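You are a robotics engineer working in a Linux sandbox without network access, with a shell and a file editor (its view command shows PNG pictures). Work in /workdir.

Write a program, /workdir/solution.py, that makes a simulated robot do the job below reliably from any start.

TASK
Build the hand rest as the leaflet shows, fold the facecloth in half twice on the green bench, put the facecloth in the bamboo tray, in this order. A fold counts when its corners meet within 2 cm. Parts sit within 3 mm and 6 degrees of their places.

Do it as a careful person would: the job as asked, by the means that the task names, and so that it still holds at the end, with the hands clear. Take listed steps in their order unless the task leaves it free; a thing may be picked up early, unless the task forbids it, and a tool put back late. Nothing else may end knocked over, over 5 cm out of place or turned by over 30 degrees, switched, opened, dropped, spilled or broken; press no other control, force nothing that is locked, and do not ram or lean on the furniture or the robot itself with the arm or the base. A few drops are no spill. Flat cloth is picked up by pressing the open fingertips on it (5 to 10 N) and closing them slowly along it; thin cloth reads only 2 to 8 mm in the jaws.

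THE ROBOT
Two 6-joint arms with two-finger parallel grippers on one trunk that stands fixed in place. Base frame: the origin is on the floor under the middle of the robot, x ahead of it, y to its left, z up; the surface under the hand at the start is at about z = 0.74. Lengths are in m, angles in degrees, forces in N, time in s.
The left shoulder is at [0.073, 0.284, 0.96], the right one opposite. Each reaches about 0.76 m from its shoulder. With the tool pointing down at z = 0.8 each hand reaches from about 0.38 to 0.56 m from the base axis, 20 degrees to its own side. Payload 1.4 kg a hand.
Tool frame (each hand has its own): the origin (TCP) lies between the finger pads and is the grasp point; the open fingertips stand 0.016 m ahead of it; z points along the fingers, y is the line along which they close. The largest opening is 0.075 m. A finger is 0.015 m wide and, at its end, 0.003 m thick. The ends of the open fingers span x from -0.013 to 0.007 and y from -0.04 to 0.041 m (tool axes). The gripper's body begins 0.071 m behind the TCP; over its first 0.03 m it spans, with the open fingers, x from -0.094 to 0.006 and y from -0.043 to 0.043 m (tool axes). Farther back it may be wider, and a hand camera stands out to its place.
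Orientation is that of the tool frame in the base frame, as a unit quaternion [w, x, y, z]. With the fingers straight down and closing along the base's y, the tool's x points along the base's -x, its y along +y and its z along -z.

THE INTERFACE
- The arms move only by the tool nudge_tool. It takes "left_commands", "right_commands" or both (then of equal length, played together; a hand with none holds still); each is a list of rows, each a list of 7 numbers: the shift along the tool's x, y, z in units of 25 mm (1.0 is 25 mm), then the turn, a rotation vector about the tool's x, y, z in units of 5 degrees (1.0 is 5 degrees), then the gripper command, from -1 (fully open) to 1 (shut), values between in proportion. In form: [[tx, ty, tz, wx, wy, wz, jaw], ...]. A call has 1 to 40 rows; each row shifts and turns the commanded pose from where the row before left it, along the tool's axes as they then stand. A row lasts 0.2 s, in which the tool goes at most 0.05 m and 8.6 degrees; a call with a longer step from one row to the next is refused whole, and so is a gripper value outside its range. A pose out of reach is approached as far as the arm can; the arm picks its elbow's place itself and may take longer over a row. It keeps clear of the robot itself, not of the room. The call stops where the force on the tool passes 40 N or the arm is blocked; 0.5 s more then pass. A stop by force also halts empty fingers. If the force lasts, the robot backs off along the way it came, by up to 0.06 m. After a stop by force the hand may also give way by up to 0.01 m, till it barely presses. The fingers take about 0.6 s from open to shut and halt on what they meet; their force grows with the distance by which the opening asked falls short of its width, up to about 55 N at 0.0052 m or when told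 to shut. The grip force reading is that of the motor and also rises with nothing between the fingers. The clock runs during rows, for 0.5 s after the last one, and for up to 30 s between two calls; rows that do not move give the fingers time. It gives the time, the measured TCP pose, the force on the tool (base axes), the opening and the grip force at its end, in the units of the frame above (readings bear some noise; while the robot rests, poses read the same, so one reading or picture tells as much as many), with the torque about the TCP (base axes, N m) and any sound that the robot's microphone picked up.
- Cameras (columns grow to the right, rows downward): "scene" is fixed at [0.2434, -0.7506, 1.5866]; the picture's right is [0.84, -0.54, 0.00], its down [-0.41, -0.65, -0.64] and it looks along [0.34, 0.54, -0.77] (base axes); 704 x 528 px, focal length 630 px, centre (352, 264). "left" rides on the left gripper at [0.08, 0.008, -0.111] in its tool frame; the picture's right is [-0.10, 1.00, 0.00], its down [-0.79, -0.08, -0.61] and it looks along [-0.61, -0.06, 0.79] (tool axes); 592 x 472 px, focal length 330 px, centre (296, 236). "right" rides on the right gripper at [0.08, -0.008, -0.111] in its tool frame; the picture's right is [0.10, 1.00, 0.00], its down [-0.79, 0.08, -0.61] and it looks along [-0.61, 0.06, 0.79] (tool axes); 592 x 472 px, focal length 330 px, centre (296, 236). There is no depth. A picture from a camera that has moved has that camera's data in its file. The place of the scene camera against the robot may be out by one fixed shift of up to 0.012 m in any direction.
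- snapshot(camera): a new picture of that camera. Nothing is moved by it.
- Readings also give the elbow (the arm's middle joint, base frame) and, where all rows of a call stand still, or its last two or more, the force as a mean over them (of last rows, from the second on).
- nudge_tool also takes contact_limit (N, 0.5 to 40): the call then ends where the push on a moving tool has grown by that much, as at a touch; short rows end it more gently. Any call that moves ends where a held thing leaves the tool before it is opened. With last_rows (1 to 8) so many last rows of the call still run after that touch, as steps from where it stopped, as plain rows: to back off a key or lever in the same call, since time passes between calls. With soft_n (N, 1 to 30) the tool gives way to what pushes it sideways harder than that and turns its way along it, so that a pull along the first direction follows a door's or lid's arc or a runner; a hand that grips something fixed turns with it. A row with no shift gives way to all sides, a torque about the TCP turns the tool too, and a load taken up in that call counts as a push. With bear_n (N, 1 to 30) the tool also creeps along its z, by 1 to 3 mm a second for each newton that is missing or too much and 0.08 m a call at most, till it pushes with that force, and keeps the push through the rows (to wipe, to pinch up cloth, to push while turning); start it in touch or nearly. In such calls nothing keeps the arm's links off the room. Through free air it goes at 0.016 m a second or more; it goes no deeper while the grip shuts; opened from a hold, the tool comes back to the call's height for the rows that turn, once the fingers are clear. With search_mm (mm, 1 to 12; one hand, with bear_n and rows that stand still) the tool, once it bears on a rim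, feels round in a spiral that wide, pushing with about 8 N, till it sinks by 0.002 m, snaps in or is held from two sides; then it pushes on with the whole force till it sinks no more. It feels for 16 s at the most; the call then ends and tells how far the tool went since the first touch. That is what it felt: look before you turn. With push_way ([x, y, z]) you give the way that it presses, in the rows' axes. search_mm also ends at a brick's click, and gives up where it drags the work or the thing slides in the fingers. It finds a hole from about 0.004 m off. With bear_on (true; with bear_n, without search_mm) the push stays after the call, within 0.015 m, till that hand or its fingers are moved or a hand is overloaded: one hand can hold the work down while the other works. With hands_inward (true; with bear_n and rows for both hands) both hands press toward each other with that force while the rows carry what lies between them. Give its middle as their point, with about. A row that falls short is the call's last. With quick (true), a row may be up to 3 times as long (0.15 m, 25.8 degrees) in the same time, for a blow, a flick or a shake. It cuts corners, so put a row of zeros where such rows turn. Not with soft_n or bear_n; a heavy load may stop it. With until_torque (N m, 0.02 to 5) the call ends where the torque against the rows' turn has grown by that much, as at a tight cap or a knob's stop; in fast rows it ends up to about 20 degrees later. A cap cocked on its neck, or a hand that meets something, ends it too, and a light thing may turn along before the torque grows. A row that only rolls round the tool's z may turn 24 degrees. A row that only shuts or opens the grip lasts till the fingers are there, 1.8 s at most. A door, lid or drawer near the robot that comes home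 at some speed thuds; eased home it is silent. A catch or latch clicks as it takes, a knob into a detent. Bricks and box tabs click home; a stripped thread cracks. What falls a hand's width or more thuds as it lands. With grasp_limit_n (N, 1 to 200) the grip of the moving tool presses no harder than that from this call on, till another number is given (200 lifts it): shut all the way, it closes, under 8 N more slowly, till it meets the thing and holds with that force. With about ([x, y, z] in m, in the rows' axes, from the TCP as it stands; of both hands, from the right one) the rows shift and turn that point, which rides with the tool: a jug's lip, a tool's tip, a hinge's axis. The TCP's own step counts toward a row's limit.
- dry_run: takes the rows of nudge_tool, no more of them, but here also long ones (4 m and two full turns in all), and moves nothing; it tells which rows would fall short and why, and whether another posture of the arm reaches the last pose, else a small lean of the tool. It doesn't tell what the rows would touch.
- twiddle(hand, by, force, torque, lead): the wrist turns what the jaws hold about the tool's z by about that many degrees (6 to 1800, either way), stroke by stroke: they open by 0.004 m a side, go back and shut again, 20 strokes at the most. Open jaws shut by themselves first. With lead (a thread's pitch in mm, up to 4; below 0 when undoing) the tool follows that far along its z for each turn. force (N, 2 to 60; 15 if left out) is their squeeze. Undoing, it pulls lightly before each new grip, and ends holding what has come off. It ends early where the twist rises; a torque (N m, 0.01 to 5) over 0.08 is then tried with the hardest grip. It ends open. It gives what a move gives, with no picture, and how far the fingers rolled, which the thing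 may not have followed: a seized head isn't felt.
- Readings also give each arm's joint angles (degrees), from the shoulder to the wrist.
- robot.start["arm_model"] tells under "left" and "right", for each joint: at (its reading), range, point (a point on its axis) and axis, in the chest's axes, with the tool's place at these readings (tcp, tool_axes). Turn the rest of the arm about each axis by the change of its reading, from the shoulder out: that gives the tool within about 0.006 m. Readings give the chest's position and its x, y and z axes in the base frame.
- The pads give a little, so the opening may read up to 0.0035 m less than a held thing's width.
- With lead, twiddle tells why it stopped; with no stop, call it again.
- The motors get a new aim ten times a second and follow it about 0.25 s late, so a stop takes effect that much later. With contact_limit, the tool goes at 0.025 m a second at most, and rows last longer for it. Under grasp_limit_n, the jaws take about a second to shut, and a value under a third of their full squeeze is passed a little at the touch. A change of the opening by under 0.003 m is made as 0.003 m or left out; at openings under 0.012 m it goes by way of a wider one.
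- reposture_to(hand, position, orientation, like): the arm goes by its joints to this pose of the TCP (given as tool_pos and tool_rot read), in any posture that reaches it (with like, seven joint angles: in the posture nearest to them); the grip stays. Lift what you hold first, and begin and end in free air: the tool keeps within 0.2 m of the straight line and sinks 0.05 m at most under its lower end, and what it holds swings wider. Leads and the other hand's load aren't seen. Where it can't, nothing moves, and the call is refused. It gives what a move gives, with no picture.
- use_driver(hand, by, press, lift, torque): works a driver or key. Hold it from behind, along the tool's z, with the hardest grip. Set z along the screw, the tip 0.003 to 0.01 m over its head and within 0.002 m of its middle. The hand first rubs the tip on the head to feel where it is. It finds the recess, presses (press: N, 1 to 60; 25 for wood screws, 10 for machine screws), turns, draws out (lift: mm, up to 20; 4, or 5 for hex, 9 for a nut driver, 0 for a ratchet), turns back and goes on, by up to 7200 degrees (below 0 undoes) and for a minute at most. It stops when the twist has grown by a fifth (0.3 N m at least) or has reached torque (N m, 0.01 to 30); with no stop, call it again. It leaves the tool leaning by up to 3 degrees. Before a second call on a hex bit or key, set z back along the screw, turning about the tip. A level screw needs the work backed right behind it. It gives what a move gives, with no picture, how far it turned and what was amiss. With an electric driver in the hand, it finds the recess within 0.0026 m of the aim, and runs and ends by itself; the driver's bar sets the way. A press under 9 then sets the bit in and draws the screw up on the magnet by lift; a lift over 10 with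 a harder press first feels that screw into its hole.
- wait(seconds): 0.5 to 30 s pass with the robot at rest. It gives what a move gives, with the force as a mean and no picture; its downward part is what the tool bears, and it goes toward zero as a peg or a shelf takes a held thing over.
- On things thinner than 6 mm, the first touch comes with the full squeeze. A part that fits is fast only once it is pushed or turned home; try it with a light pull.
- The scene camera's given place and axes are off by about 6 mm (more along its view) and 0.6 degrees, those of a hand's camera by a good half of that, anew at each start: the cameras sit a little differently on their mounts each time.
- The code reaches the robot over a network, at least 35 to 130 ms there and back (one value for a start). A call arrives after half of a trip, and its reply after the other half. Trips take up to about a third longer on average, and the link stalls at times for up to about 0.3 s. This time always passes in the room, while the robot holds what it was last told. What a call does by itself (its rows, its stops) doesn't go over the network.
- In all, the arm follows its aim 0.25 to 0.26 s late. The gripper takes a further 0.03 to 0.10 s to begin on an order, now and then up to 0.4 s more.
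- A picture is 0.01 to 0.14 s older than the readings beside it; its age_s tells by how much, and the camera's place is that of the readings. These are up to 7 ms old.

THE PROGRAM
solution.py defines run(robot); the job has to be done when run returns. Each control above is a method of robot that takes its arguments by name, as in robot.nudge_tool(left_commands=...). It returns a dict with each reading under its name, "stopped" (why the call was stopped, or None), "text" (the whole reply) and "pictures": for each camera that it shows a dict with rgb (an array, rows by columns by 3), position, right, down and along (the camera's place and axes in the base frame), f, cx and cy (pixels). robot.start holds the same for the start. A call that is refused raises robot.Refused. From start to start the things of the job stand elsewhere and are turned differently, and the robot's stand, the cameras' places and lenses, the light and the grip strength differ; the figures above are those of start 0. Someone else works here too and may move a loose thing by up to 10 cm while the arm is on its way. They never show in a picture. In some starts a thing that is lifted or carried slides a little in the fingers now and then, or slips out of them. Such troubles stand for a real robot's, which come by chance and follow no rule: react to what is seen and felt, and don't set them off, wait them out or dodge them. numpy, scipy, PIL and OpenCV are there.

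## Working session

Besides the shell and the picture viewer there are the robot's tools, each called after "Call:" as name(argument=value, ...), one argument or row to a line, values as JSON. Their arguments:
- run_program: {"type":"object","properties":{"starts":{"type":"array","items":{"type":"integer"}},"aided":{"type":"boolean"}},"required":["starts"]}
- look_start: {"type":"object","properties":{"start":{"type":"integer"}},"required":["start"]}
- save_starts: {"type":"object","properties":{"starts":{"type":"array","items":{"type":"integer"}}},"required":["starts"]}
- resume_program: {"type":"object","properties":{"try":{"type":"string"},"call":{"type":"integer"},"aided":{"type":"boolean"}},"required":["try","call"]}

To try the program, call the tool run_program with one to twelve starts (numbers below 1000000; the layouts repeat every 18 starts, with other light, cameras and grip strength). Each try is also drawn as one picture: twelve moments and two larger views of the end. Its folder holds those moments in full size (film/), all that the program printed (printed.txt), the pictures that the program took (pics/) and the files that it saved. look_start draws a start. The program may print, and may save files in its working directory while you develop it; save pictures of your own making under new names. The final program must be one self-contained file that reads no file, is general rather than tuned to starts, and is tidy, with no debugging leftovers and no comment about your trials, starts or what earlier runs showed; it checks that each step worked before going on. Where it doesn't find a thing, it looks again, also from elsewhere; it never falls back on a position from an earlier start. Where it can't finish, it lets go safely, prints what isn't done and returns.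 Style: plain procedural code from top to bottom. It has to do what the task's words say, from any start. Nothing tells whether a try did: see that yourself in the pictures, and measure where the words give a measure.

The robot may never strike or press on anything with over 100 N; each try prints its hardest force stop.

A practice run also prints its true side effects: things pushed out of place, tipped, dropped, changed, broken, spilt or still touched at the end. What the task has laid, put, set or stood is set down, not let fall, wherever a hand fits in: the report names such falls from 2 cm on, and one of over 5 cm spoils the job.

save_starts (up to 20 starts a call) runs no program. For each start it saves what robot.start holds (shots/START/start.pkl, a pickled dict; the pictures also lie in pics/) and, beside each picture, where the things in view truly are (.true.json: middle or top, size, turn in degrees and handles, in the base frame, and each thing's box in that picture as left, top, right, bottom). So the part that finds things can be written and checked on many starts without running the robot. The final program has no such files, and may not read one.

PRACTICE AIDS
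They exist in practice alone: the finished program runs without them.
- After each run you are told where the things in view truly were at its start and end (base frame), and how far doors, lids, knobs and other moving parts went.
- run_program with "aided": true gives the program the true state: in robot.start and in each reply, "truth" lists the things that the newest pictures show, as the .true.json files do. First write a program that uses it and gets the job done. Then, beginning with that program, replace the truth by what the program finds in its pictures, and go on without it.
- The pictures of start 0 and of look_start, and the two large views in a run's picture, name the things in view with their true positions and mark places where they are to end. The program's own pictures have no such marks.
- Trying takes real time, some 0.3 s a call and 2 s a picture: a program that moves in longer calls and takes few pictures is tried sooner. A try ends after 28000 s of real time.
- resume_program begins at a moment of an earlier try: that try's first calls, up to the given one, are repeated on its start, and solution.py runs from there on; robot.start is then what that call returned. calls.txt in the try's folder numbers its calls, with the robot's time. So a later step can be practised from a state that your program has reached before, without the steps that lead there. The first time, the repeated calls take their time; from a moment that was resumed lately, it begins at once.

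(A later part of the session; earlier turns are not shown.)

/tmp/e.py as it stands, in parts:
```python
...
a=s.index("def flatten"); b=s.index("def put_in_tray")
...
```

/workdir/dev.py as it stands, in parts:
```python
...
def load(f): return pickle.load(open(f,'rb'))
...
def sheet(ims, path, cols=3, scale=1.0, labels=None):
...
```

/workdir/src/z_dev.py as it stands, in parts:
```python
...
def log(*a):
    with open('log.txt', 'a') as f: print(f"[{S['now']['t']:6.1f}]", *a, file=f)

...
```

Call:
run_program(
  starts=[144,145,147,148,150,151,152,155,157,158,159,160],
  aided=true,
)

```text
start 144: the program ran to its end; ended at 864 s after 523 calls; force stops 1, the hardest at 40 N; side effects: none; picture: runs/041_start144/film.png
truly, at the start (base frame, m): walnut bridge middle [0.446, -0.419, 0.756], turned 155.0 degrees; brass leg middle [0.553, -0.315, 0.782], turned -26.0 degrees; brass leg middle [0.472, -0.275, 0.782], turned -26.0 degrees; wrist cushion middle [0.531, -0.375, 0.759], turned 152.0 degrees; wrist cushion middle [0.429, -0.325, 0.759], turned 156.0 degrees; facecloth middle [0.479, 0.192, 0.755], its own corners [[0.428, 0.248, 0.743], [0.363, 0.136, 0.752], [0.596, 0.139, 0.743], [0.561, 0.337, 0.746]], 48% lying open; green bench top [0.577, -0.053, 0.74], turned -90.0 degrees; bamboo tray top [0.471, -0.369, 0.747], turned 154.0 degrees; bamboo tray middle [0.457, -0.397, 0.751], turned 154.0 degrees
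truly, at the end (base frame, m): walnut bridge middle [0.408, -0.496, 0.816], turned 154.0 degrees; brass leg middle [0.346, -0.465, 0.782], turned -101.0 degrees; wrist cushion middle [0.454, -0.519, 0.832], turned 154.0 degrees; wrist cushion middle [0.361, -0.474, 0.832], turned 154.0 degrees; facecloth middle [0.434, -0.347, 0.765], its own corners [[0.434, -0.282, 0.75], [0.487, -0.47, 0.75], [0.525, -0.462, 0.784], [0.306, -0.302, 0.743]], 36% lying open; green bench top [0.577, -0.053, 0.74], turned -90.0 degrees; bamboo tray top [0.471, -0.369, 0.747], turned 154.0 degrees; bamboo tray middle [0.457, -0.397, 0.751], turned 154.0 degrees
Not done: put the facecloth in the tray (the facecloth fell open).

start 145: the program ran to its end; ended at 1054 s after 596 calls; force stops 0; side effects: none; picture: runs/041_start145/film.png
truly, at the start (base frame, m): walnut bridge middle [0.42, -0.159, 0.756], turned 22.0 degrees; brass leg middle [0.424, -0.308, 0.782], turned -159.0 degrees; brass leg middle [0.508, -0.276, 0.782], turned -159.0 degrees; wrist cushion middle [0.394, -0.251, 0.759], turned 19.0 degrees; wrist cushion middle [0.501, -0.21, 0.759], turned 23.0 degrees; facecloth middle [0.492, 0.267, 0.756], its own corners [[0.464, 0.291, 0.743], [0.378, 0.243, 0.75], [0.595, 0.233, 0.743], [0.546, 0.401, 0.745]], 43% lying open; green bench top [0.527, 0.047, 0.74], turned -90.0 degrees; bamboo tray top [0.44, -0.211, 0.747], turned 21.0 degrees; bamboo tray middle [0.429, -0.182, 0.751], turned 21.0 degrees
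truly, at the end (base frame, m): walnut bridge middle [0.388, -0.079, 0.816], turned 21.0 degrees; brass leg middle [0.323, -0.104, 0.782], turned 129.0 degrees; brass leg middle [0.454, -0.053, 0.782], turned -171.0 degrees; wrist cushion middle [0.34, -0.097, 0.832], turned 21.0 degrees; wrist cushion middle [0.435, -0.061, 0.832], turned 21.0 degrees; facecloth middle [0.421, 0.225, 0.754], its own corners [[0.523, 0.225, 0.744], [0.524, 0.189, 0.755], [0.505, 0.211, 0.743], [0.507, 0.218, 0.746]], 29% lying open; green bench top [0.527, 0.047, 0.74], turned -90.0 degrees; bamboo tray top [0.44, -0.211, 0.747], turned 21.0 degrees; bamboo tray middle [0.429, -0.182, 0.751], turned 21.0 degrees
Not done: put the facecloth in the tray (the facecloth does not lie in the well).

start 147: the program ran to its end; ended at 771 s after 469 calls; force stops 1, the hardest at 40 N; side effects: none; picture: runs/041_start147/film.png
truly, at the start (base frame, m): walnut bridge middle [0.46, -0.278, 0.756], turned 173.0 degrees; brass leg middle [0.528, -0.144, 0.782], turned -8.0 degrees; brass leg middle [0.439, -0.132, 0.782], turned -8.0 degrees; wrist cushion middle [0.526, -0.209, 0.759], turned 170.0 degrees; wrist cushion middle [0.413, -0.194, 0.759], turned 174.0 degrees; facecloth middle [0.455, 0.152, 0.756], its own corners [[0.399, 0.205, 0.743], [0.347, 0.086, 0.753], [0.584, 0.103, 0.743], [0.496, 0.302, 0.746]], 45% lying open; green bench top [0.527, -0.003, 0.74], turned -90.0 degrees; bamboo tray top [0.467, -0.222, 0.747], turned 172.0 degrees; bamboo tray middle [0.463, -0.252, 0.751], turned 172.0 degrees; hand rest leaflet middle [0.73, -0.192, 0.873], turned -91.0 degrees
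truly, at the end (base frame, m): walnut bridge middle [0.447, -0.363, 0.816], turned 172.0 degrees; brass leg middle [0.379, -0.353, 0.782], turned -76.0 degrees; brass leg middle [0.518, -0.372, 0.782], turned 41.0 degrees; wrist cushion middle [0.397, -0.356, 0.832], turned 172.0 degrees; wrist cushion middle [0.498, -0.37, 0.832], turned 172.0 degrees; facecloth middle [0.463, 0.036, 0.76], its own corners [[0.522, -0.003, 0.743], [0.553, -0.018, 0.743], [0.554, 0.007, 0.743], [0.495, 0.036, 0.742]], 24% lying open; green bench top [0.527, -0.003, 0.74], turned -90.0 degrees; bamboo tray top [0.467, -0.222, 0.747], turned 172.0 degrees; bamboo tray middle [0.463, -0.253, 0.751], turned 172.0 degrees
Not done: put the facecloth in the tray (the facecloth fell open).

start 148: the program ran to its end; ended at 989 s after 637 calls; force stops 0; side effects: none; picture: runs/041_start148/film.png
truly, at the start (base frame, m): walnut bridge middle [0.353, -0.201, 0.756], turned 8.0 degrees; brass leg middle [0.321, -0.347, 0.782], turned -173.0 degrees; brass leg middle [0.41, -0.337, 0.782], turned -173.0 degrees; wrist cushion middle [0.306, -0.285, 0.759], turned 5.0 degrees; wrist cushion middle [0.419, -0.271, 0.759], turned 9.0 degrees; facecloth middle [0.444, 0.223, 0.755], its own corners [[0.404, 0.282, 0.743], [0.324, 0.183, 0.752], [0.549, 0.159, 0.743], [0.55, 0.353, 0.746]], 48% lying open; green bench top [0.527, 0.047, 0.74], turned -90.0 degrees; bamboo tray top [0.36, -0.257, 0.747], turned 7.0 degrees; bamboo tray middle [0.356, -0.226, 0.751], turned 7.0 degrees
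truly, at the end (base frame, m): walnut bridge middle [0.342, -0.116, 0.816], turned 7.0 degrees; brass leg middle [0.274, -0.124, 0.782], turned -157.0 degrees; brass leg middle [0.412, -0.107, 0.782], turned 113.0 degrees; wrist cushion middle [0.291, -0.122, 0.832], turned 7.0 degrees; wrist cushion middle [0.392, -0.109, 0.832], turned 7.0 degrees; facecloth middle [0.315, -0.261, 0.767], its own corners [[0.387, -0.303, 0.75], [0.352, -0.27, 0.75], [0.393, -0.339, 0.761], [0.416, -0.313, 0.75]], 25% lying open; green bench top [0.527, 0.047, 0.74], turned -90.0 degrees; bamboo tray top [0.36, -0.257, 0.747], turned 7.0 degrees; bamboo tray middle [0.356, -0.227, 0.751], turned 7.0 degrees
truly, parts that move: light switch rocker turns from -7 (shut) to 7 (open) degrees: 7 at the start, 7 to 7 on the way, 7 at the end
Not done: put the facecloth in the tray (the facecloth fell open).

start 150: the program ran to its end; ended at 737 s after 456 calls; force stops 1, the hardest at 40 N; side effects: none; picture: runs/041_start150/film.png
truly, at the start (base frame, m): walnut bridge middle [0.391, -0.43, 0.756], turned 73.0 degrees; brass leg middle [0.51, -0.52, 0.782], turned -108.0 degrees; brass leg middle [0.537, -0.435, 0.782], turned -108.0 degrees; wrist cushion middle [0.447, -0.508, 0.759], turned 70.0 degrees; wrist cushion middle [0.482, -0.399, 0.759], turned 74.0 degrees; facecloth middle [0.456, 0.2, 0.755], its own corners [[0.395, 0.234, 0.743], [0.362, 0.113, 0.755], [0.58, 0.188, 0.743], [0.479, 0.362, 0.746]], 48% lying open; green bench top [0.528, -0.053, 0.74], turned -90.0 degrees; bamboo tray top [0.444, -0.447, 0.747], turned 72.0 degrees; bamboo tray middle [0.415, -0.437, 0.751], turned 72.0 degrees
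truly, at the end (base frame, m): walnut bridge middle [0.309, -0.403, 0.816], turned -108.0 degrees; brass leg middle [0.331, -0.337, 0.782], turned 103.0 degrees; brass leg middle [0.288, -0.47, 0.782], turned -81.0 degrees; wrist cushion middle [0.293, -0.452, 0.832], turned -108.0 degrees; wrist cushion middle [0.324, -0.353, 0.832], turned 72.0 degrees; facecloth middle [0.446, -0.472, 0.765], its own corners [[0.51, -0.441, 0.75], [0.526, -0.405, 0.751], [0.535, -0.427, 0.752], [0.52, -0.446, 0.752]], 26% lying open; bamboo tray top [0.444, -0.447, 0.747], turned 72.0 degrees; bamboo tray middle [0.415, -0.437, 0.751], turned 72.0 degrees

start 151: the program ran to its end; ended at 979 s after 605 calls; force stops 0; side effects: none; picture: runs/041_start151/film.png
truly, at the start (base frame, m): walnut bridge middle [0.403, -0.263, 0.756], turned -132.0 degrees; brass leg middle [0.334, -0.13, 0.782], turned 47.0 degrees; brass leg middle [0.273, -0.196, 0.782], turned 47.0 degrees; wrist cushion middle [0.386, -0.169, 0.759], turned -135.0 degrees; wrist cushion middle [0.308, -0.252, 0.759], turned -131.0 degrees; facecloth middle [0.491, 0.147, 0.755], its own corners [[0.393, 0.202, 0.743], [0.39, 0.068, 0.754], [0.618, 0.127, 0.743], [0.521, 0.304, 0.745]], 50% lying open; green bench top [0.528, -0.053, 0.74], turned -90.0 degrees; bamboo tray top [0.362, -0.225, 0.747], turned -133.0 degrees; bamboo tray middle [0.384, -0.246, 0.751], turned -133.0 degrees; hand rest leaflet middle [0.725, -0.24, 0.873], turned -88.0 degrees
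truly, at the end (base frame, m): walnut bridge middle [0.465, -0.322, 0.816], turned -133.0 degrees; brass leg middle [0.417, -0.373, 0.782], turned 79.0 degrees; brass leg middle [0.513, -0.271, 0.782], turned 52.0 degrees; wrist cushion middle [0.431, -0.359, 0.832], turned -133.0 degrees; wrist cushion middle [0.499, -0.285, 0.832], turned -133.0 degrees; facecloth middle [0.345, -0.257, 0.763], its own corners [[0.445, -0.262, 0.77], [0.439, -0.25, 0.75], [0.445, -0.235, 0.753], [0.445, -0.234, 0.762]], 26% lying open; green bench top [0.528, -0.053, 0.74], turned -90.0 degrees; bamboo tray middle [0.385, -0.246, 0.751], turned -133.0 degrees

start 152: the program ran to its end; ended at 835 s after 521 calls; force stops 1, the hardest at 40 N; side effects: none; picture: runs/041_start152/film.png
truly, at the start (base frame, m): walnut bridge middle [0.418, -0.187, 0.756], turned -96.0 degrees; brass leg middle [0.284, -0.12, 0.782], turned 83.0 degrees; brass leg middle [0.273, -0.209, 0.782], turned 83.0 degrees; wrist cushion middle [0.348, -0.121, 0.759], turned -99.0 degrees; wrist cushion middle [0.334, -0.234, 0.759], turned -95.0 degrees; facecloth middle [0.488, 0.209, 0.756], its own corners [[0.442, 0.292, 0.743], [0.362, 0.186, 0.757], [0.592, 0.112, 0.743], [0.598, 0.328, 0.746]], 47% lying open; green bench top [0.577, 0.047, 0.74], turned -90.0 degrees; bamboo tray top [0.362, -0.18, 0.747], turned -97.0 degrees; bamboo tray middle [0.393, -0.184, 0.751], turned -97.0 degrees
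truly, at the end (base frame, m): walnut bridge middle [0.502, -0.198, 0.816], turned -97.0 degrees; brass leg middle [0.512, -0.129, 0.782], turned 9.0 degrees; wrist cushion middle [0.496, -0.249, 0.832], turned -97.0 degrees; wrist cushion middle [0.508, -0.148, 0.832], turned -97.0 degrees; facecloth middle [0.352, -0.225, 0.77], its own corners [[0.367, -0.281, 0.757], [0.426, -0.105, 0.75], [0.401, -0.139, 0.75], [0.366, -0.27, 0.75]], 26% lying open; green bench top [0.577, 0.047, 0.74], turned -90.0 degrees; bamboo tray top [0.362, -0.18, 0.747], turned -97.0 degrees; bamboo tray middle [0.393, -0.184, 0.751], turned -97.0 degrees
Not done: put the facecloth in the tray (the facecloth fell open).

start 155: the program ran to its end; ended at 346 s after 197 calls; force stops 0; side effects: none; picture: runs/041_start155/film.png
truly, at the start (base frame, m): walnut bridge middle [0.304, -0.243, 0.756], turned 69.0 degrees; brass leg middle [0.417, -0.342, 0.782], turned -112.0 degrees; brass leg middle [0.45, -0.258, 0.782], turned -112.0 degrees; wrist cushion middle [0.355, -0.325, 0.759], turned 66.0 degrees; wrist cushion middle [0.397, -0.219, 0.759], turned 70.0 degrees; facecloth middle [0.372, 0.307, 0.755], its own corners [[0.302, 0.332, 0.743], [0.298, 0.205, 0.752], [0.494, 0.32, 0.743], [0.371, 0.47, 0.746]], 48% lying open; green bench top [0.477, 0.147, 0.74], turned -90.0 degrees; bamboo tray top [0.356, -0.264, 0.747], turned 68.0 degrees; bamboo tray middle [0.327, -0.253, 0.751], turned 68.0 degrees; hand rest leaflet middle [0.689, 0.003, 0.873], turned -95.0 degrees
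truly, at the end (base frame, m): walnut bridge middle [0.275, -0.231, 0.764], turned 67.0 degrees; brass leg middle [0.192, -0.275, 0.782], turned -48.0 degrees; brass leg middle [0.247, -0.146, 0.782], turned -104.0 degrees; wrist cushion middle [0.348, -0.326, 0.759], turned 65.0 degrees; wrist cushion middle [0.392, -0.221, 0.759], turned 69.0 degrees; facecloth middle [0.372, 0.307, 0.755], its own corners [[0.302, 0.332, 0.743], [0.298, 0.205, 0.752], [0.494, 0.32, 0.743], [0.371, 0.47, 0.746]], 48% lying open; green bench top [0.477, 0.147, 0.74], turned -90.0 degrees; bamboo tray top [0.35, -0.266, 0.747], turned 67.0 degrees; bamboo tray middle [0.322, -0.254, 0.751], turned 67.0 degrees
Not done: build the hand rest, fold the facecloth twice, put the facecloth in the tray (the hand rest is not complete).

start 157: the program ran to its end; ended at 817 s after 518 calls; force stops 0; side effects: none; picture: runs/041_start157/film.png
truly, at the start (base frame, m): walnut bridge middle [0.37, -0.413, 0.756], turned -75.0 degrees; brass leg middle [0.221, -0.399, 0.782], turned 104.0 degrees; brass leg middle [0.242, -0.486, 0.782], turned 104.0 degrees; wrist cushion middle [0.281, -0.377, 0.759], turned -78.0 degrees; wrist cushion middle [0.308, -0.487, 0.759], turned -74.0 degrees; facecloth middle [0.428, 0.211, 0.756], its own corners [[0.361, 0.252, 0.743], [0.33, 0.128, 0.755], [0.55, 0.196, 0.743], [0.456, 0.372, 0.746]], 48% lying open; green bench top [0.528, -0.003, 0.74], turned -90.0 degrees; bamboo tray top [0.315, -0.427, 0.747], turned -76.0 degrees; bamboo tray middle [0.345, -0.42, 0.751], turned -76.0 degrees
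truly, at the end (base frame, m): walnut bridge middle [0.453, -0.392, 0.816], turned -76.0 degrees; brass leg middle [0.47, -0.461, 0.782], turned 74.0 degrees; brass leg middle [0.436, -0.325, 0.782], turned 59.0 degrees; wrist cushion middle [0.44, -0.342, 0.832], turned -76.0 degrees; wrist cushion middle [0.465, -0.441, 0.832], turned -76.0 degrees; facecloth middle [0.292, -0.42, 0.761], its own corners [[0.264, -0.517, 0.751], [0.263, -0.519, 0.76], [0.25, -0.518, 0.767], [0.25, -0.497, 0.75]], 27% lying open; green bench top [0.528, -0.003, 0.74], turned -90.0 degrees; bamboo tray top [0.315, -0.427, 0.747], turned -76.0 degrees; bamboo tray middle [0.345, -0.42, 0.751], turned -76.0 degrees
truly, parts that move: light switch rocker turns from -7 (shut) to 7 (open) degrees: 7 at the start, 7 to 7 on the way, 7 at the end

start 158: the program ran to its end; ended at 782 s after 489 calls; force stops 0; side effects: none; picture: runs/041_start158/film.png
truly, at the start (base frame, m): walnut bridge middle [0.494, -0.232, 0.756], turned 175.0 degrees; brass leg middle [0.559, -0.098, 0.782], turned -6.0 degrees; brass leg middle [0.47, -0.088, 0.782], turned -6.0 degrees; wrist cushion middle [0.559, -0.162, 0.759], turned 172.0 degrees; wrist cushion middle [0.446, -0.15, 0.759], turned 176.0 degrees; facecloth middle [0.527, 0.176, 0.755], its own corners [[0.461, 0.195, 0.743], [0.442, 0.087, 0.752], [0.649, 0.195, 0.743], [0.519, 0.343, 0.745]], 48% lying open; green bench top [0.628, -0.003, 0.74], turned -90.0 degrees; bamboo tray top [0.5, -0.177, 0.747], turned 174.0 degrees; bamboo tray middle [0.497, -0.207, 0.751], turned 174.0 degrees
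truly, at the end (base frame, m): walnut bridge middle [0.483, -0.318, 0.816], turned 174.0 degrees; brass leg middle [0.415, -0.31, 0.782], turned -115.0 degrees; brass leg middle [0.554, -0.326, 0.782], turned 138.0 degrees; wrist cushion middle [0.432, -0.312, 0.832], turned 174.0 degrees; wrist cushion middle [0.534, -0.324, 0.832], turned 173.0 degrees; facecloth middle [0.417, 0.077, 0.756], its own corners [[0.359, -0.006, 0.745], [0.503, -0.01, 0.769], [0.511, 0.0, 0.743], [0.372, -0.008, 0.746]], 30% lying open; green bench top [0.628, -0.003, 0.74], turned -90.0 degrees; bamboo tray top [0.5, -0.177, 0.747], turned 174.0 degrees; bamboo tray middle [0.497, -0.207, 0.751], turned 174.0 degrees
Not done: put the facecloth in the tray (the facecloth fell open).

start 159: the program ran to its end; ended at 905 s after 535 calls; force stops 0; side effects: none; picture: runs/041_start159/film.png
truly, at the start (base frame, m): walnut bridge middle [0.342, -0.323, 0.756], turned -151.0 degrees; brass leg middle [0.321, -0.174, 0.782], turned 28.0 degrees; brass leg middle [0.241, -0.216, 0.782], turned 28.0 degrees; wrist cushion middle [0.357, -0.228, 0.759], turned -154.0 degrees; wrist cushion middle [0.256, -0.281, 0.759], turned -150.0 degrees; facecloth middle [0.472, 0.189, 0.756], its own corners [[0.416, 0.235, 0.743], [0.364, 0.121, 0.757], [0.588, 0.155, 0.743], [0.527, 0.345, 0.746]], 46% lying open; green bench top [0.477, -0.003, 0.74], turned -90.0 degrees; bamboo tray top [0.316, -0.273, 0.747], turned -152.0 degrees; bamboo tray middle [0.33, -0.3, 0.751], turned -152.0 degrees; hand rest leaflet middle [0.669, -0.084, 0.873], turned -91.0 degrees
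truly, at the end (base frame, m): walnut bridge middle [0.381, -0.399, 0.816], turned -152.0 degrees; wrist cushion middle [0.426, -0.375, 0.832], turned -152.0 degrees; wrist cushion middle [0.335, -0.423, 0.832], turned -152.0 degrees; facecloth middle [0.427, 0.213, 0.743], its own corners [[0.271, 0.086, 0.749], [0.305, 0.382, 0.743], [0.588, 0.329, 0.743], [0.559, 0.055, 0.743]], 97% lying open; green bench top [0.477, -0.003, 0.74], turned -90.0 degrees; bamboo tray top [0.316, -0.273, 0.747], turned -152.0 degrees; bamboo tray middle [0.33, -0.3, 0.751], turned -152.0 degrees
Not done: fold the facecloth twice, put the facecloth in the tray (the facecloth would not lie flat).

start 160: the program ran to its end; ended at 818 s after 517 calls; force stops 0; side effects: none; picture: runs/041_start160/film.png
truly, at the start (base frame, m): walnut bridge middle [0.487, -0.28, 0.756], turned 0.0 degrees; brass leg middle [0.434, -0.42, 0.782], turned 179.0 degrees; brass leg middle [0.524, -0.422, 0.782], turned 179.0 degrees; wrist cushion middle [0.429, -0.356, 0.759], turned -3.0 degrees; wrist cushion middle [0.542, -0.358, 0.759], turned 1.0 degrees; facecloth middle [0.58, 0.101, 0.755], its own corners [[0.522, 0.155, 0.743], [0.469, 0.034, 0.752], [0.7, 0.062, 0.743], [0.654, 0.25, 0.746]], 48% lying open; green bench top [0.577, -0.053, 0.74], turned -90.0 degrees; bamboo tray top [0.486, -0.336, 0.747], turned -1.0 degrees; bamboo tray middle [0.487, -0.305, 0.751], turned -1.0 degrees
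truly, at the end (base frame, m): walnut bridge middle [0.491, -0.193, 0.816], turned -1.0 degrees; brass leg middle [0.42, -0.192, 0.782], turned 92.0 degrees; brass leg middle [0.56, -0.196, 0.782], turned -15.0 degrees; wrist cushion middle [0.439, -0.192, 0.832], turned -2.0 degrees; wrist cushion middle [0.542, -0.195, 0.832], turned -2.0 degrees; facecloth middle [0.414, 0.058, 0.755], its own corners [[0.506, 0.002, 0.743], [0.501, 0.005, 0.749], [0.489, -0.023, 0.746], [0.339, -0.008, 0.745]], 30% lying open; green bench top [0.577, -0.053, 0.74], turned -90.0 degrees; bamboo tray top [0.486, -0.336, 0.747], turned -1.0 degrees; bamboo tray middle [0.487, -0.305, 0.751], turned -1.0 degrees
Not done: put the facecloth in the tray (the facecloth fell open).
```

```bash
cd /workdir; python3 exp/m8.py 041 | cut -c1-230; cat > exp/s1.py <<'EOF'
# stow trials
import re,glob,sys,numpy as np
for d in sorted(sum([glob.glob(f'/workdir/runs/{r}_start*') for r in sys.argv[1].split(',')],[])):
    out=''; on=False
    for l in open(d+'/log.txt'):
        w=l[9:].split()
        if not w: continue
        if w[0]=='VARIANT': on=True; out+='\n   V%s/%s'%(w[1],w[2])
        if w[0]=='TRUTH' and w[1]=='folded': E=np.array(eval(re.search(r'\[\[.*?\]\]',l)[0]),float); first='%d'%np.linalg.norm(E[:,None,:2]-E[:,:2],axis=2).max()
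        if not on: continue
        if w[0]=='tray': out+='\n   REAL'
        if w[0]=='seize': out+=' sz'+re.sub(r'\s+',' ',l.split('right')[1].strip())
        if w[0]=='shut': out+=' z%s o%.1f'%(re.search(r'\[(.*?)\]',l[9:])[1].split()[2],1000*float(w[-1]))
        if w[0]=='UNDER': out+=' U%d'%w[1].count('3')
        if w[0]=='TRUTH' and w[1] in('raised','hang','laid','tried','stowed'):
            E=np.array(eval(re.search(r'\[\[.*?\]\]',l)[0]),float)
            out+=' %s:%s'%(w[1][0],(np.sort(E[:,2])-743).astype(int).tolist() if w[1]=='raised' else '%d'%np.linalg.norm(E[:,None]-E,axis=2).max() if w[1]=='hang' else '%d'%np.linalg.norm(E[:,None,:2]-E[:,:2],axis=2).max())
        if w[0]=='OUT': out+=' out'+w[1]
    if on: print(d[-3:],'all',first,out)
EOF
python3 exp/s1.py 041 | cut -c1-260
```

```text
144 48@202 p:68 p:70 p:73 p:70 s:68 H:80 H:100 F1:52[16,24]@589 *:52 F2:28[19,24]@737 X the facecloth 
145 43@187 p:57 p:67 H:64 H*:96 H*:99 F1:53[23,25]@582 R2(!40.3)(2.5)(2.5)*:100@688 F1:53[16,16]@767 F2:27[15,24]@838 ****:28 X the facecloth 
147 *:45 p:56 p:60 p:61 H:71 H:98 H:99 F1:53[13,19]@589 F2:28[18,24]@656 *:24 X the facecloth 
148 48@199 p:63 p:70 p:75 H:81 H:100 F1*:52[8,25]@560 R2(!40.4)(!40.4)(!39.8)(5.0)(2.9):100@698 F1:53[12,18]@783 F2:28[22,24]@849 ******:25 X the facecloth 
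150 48@211 p:66 H:82 H:100 F1:52[11,15]@444 F2:28[18,28]@508 ***:26
151 50@178 p:60 p:60 s:56 s:73 p:83 p:94 H:100 F1:51[15,18]@507 R2(!40.1)(!39.5)(2.9)(3.2):100@619 F1:52[14,16]@685 F2:28[20,22]@750 ***s:26
152 47@185 p:62 p:69 H:74 H:96 H:98 F1:53[15,19]@525 F2:28[17,27]@595 ****:26 X the facecloth 
155 X the hand rest  *:48
157 48@198 p:59 p:69 p:71 H:99 H:100 F1:53[14,18]@507 F2:28[15,21]@569
158 48@187 p:59 H:98 H:100 F1:52[17,34]@425 R2(2.1)(2.5):100@507 F1:52[17,17]@575 F2:28[17,26]@643 X the facecloth 
159 46@163 p:54 p:67 p:71 p:63 H:64 p:65 s:65 p:71 p:77 H:75 K(!39.7)(!40.5)(2.4)*:42@633 p:42 s:41 s:42 s:42 H:64 H:97 X the facecloth 
160 *:48 p:67 p:70 p:70 *H:75 H:100 F1:53[15,16]@562 F2:28[17,22]@624 **:30 X the facecloth 
144 all 26 
   V0.06/21 sz17 [ 7.6 21.5] z-2.4 o14.4 U6 r:[30, 46, 48, 72] h:227 l:153 t:154
   REAL sz1 None s:154 out[306.7]
   REAL sz1 [-27.5 5. ] z-4.2 o8.5 U0 r:[2, 4, 36, 68] h:231 l:269 s:271 out[66.]
145 all 17 
   V0.045/21 sz41 [-4.2 19.8] sz84 [-9.2 19.8] z2.9 o8.0 U14 r:[8, 15, 33, 52] sz41 [-24.2 17.3] z7.5 o8.8 U14 r:[9, 15, 25, 54] sz54 [-31.7 27.3] z6.3 o12.3 U0 r:[8, 12, 15, 37] h:37 l:32 t:36
   REAL sz42 [11.4 29.8] sz247 None s:36 out[401.4]
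   REAL sz42 [ 7.2 27.1] sz162 [19.7 24.6] s:36 out[401.3]
   REAL sz42 [15. 29.2] sz267 None s:36 out[401.2]
   REAL sz42 [ 4.9 24.1] sz109 [12.4 21.6] s:36 out[400.3]
147 all 30 
   V0.06/21 sz8 [-7.8 14.9] z-2.7 o8.4 U2 r:[29, 31, 42, 78] h:70 l:67 t:72
   REAL sz12 [13.9 27.6] z-6.1 o7.1 sz19 [21.4 37.6] z-3. o1.8 s:79 out[234.8]
148 all 22 
   V0.06/21 sz33 [-0.2 12. ] z7.7 o7.9 U18 r:[0, 11, 14, 37] sz33 [-2.7 14.5] z7.4 o8.5 U18 r:[4, 9, 13, 39] sz33 [-0.2 14.5] z9.1 o7.9 U17 r:[13, 15, 35, 60] t:35
   REAL sz38 [ 7.6 21.4] z5.9 o7.6 U0 r:[8, 9, 12, 36] h:37 l:73 s:80 out[11.3]
150 all 14 
   V0.06/21 sz18 [-11.8 12.6] z0.3 o8.0 U2 r:[26, 45, 49, 63] h:45 l:38 t:26
   V0.045/27 sz13 [10.8 21.2] z-2.9 o7.0 U8 r:[0, 6, 10, 31] sz13 [-11.7 18.7] z-0.6 o3.2 sz8 [-41.7 16.2] z0.8 o2.7 t:30
   V0.045/21 sz18 [-3.6 13.9] z-0.1 o7.7 U0 r:[40, 49, 56, 59] h:27 l:27 t:33
   REAL sz12 [-5.3 16.1] z-0.7 o7.5 U0 r:[32, 44, 54, 54] h:33 l:37 s:41 out[6.]
   REAL
151 all 19 
   V0.045/21 sz13 [-0.4 14.8] z4.8 o8.4 U0 r:[60, 67, 72, 74] h:21 l:18 t:20
   V0.06/21 sz3 [ 8.5 14.9] z-0.1 o8.8 U3 r:[18, 22, 29, 36] h:25 l:23 t:18
   V0.045/27 sz0 [17.5 20.6] z-3.7 o8.4 U0 r:[60, 65, 68, 70] h:18 l:18 t:16
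   REAL sz0 [-4. 21.8] z0.3 o8.0 U0 r:[46, 61, 67, 80] h:32 l:23 s:28 out[-3.]
   REAL
152 all 18 
   V0.045/27 sz23 [-4.2 11. ] z5. o7.2 U0 r:[47, 48, 52, 73] h:32 l:22 t:29
   V0.045/21 sz18 [12.9 20.8] z4.6 o8.6 U16 r:[5, 9, 25, 50] sz18 [-17.1 13.3] z2.9 o7.2 U18 r:[14, 16, 28, 65] sz20 [-9.6 15.8] z1.9 o8.8 U18 r:[1, 3, 16, 26] t:26
   V0.06/21 sz21 [16.3 19.7] z4.9 o7.2 U18 r:[41, 44, 50, 57] h:209 l:102 t:98
   REAL sz1 [-25.8 19.9] z0.1 o7.0 U3 r:[0, 0, 22, 61] h:187 l:182 s:185 out[26.6]
157 all 19 
   V0.045/27 sz3 [-0. 17.5] z-5.3 o8.4 U0 r:[43, 45, 59, 76] h:42 l:22 t:26
   V0.045/21 sz1 [18.4 21.7] z-3.8 o8.4 U6 r:[0, 48, 63, 80] sz1 [-21.6 26.7] z-0.5 o6.5 U18 r:[0, 37, 51, 83] sz1 [-36.6 24.2] z-5.3 o9.1 U2 r:[37, 40, 56, 78] h:43 l:25 t:26
   V0.06/21 sz0 [ 3.4 22.8] z-4.9 o8.0 U0 r:[44, 44, 54, 75] h:31 l:19 t:24
   REAL sz0 [-4.7 2.7] z-5.4 o8.7 U0 r:[46, 48, 55, 75] h:33 l:24 s:25 out[0.7]
   REAL
158 all 22 
   V0.06/21 sz13 [ 0. 10.] z-2.9 o9.0 U3 r:[30, 32, 55, 70] h:45 l:30 t:35
   V0.045/27 sz3 [-0. 10.] z-2.7 o6.4 U8 r:[0, 29, 55, 71] sz3 [-0. 12.5] z-3.4 o5.9 U1 r:[0, 6, 45, 70] h:251 l:156 t:152
   REAL sz37 None s:152 out[234.2]
160 all 16 
   V0.045/21 sz13 [ 0. 17.5] z-0. o8.4 U9 r:[49, 61, 63, 80] h:33 l:12 t:22
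   V0.06/21 sz1 [-0. 20.] z1.4 o12.9 U1 r:[15, 31, 46, 55] h:243 l:162 t:163
   REAL sz1 [4.8 5.8] z-2.6 o7.0 U8 r:[0, 2, 41, 52] sz1 [ 4.8 13.3] z-2.6 o3.2 sz1 [-0.2 18.3] z-6.3 o2.8 s:167 out[359.]
```

```bash
cd /workdir && rm -f pics/a.png && cat > exp/s2.py <<'EOF'
# hand camera at hover and after the small lift
exec(open('/workdir/dev.py').read())
ims=[];lab=[]
for spec in sys.argv[2:]:
    s,k=spec.split(':'); fs=sorted(glob.glob(f'/workdir/runs/{sys.argv[1]}_start{s}/snap_*'))
    n=[i for i,f in enumerate(fs) if f.endswith('take_packet.pkl')][int(k)]
    h=[f for f in fs[:n] if f.endswith('right_hover.pkl')][-1]
    for f in (h,fs[n]):
        r=load(f); ims.append(r['pic']['rgb'][60:330,130:490]); lab.append('%s %s %d'%(s,r['tag'],r['now']['t']))
sheet(ims,'/workdir/pics/a.png',4,1,lab)
EOF
python3 exp/s2.py 041 144:0 160:1 147:0 158:1 150:1 157:1 151:0 160:0
```

```text
(no output)
```

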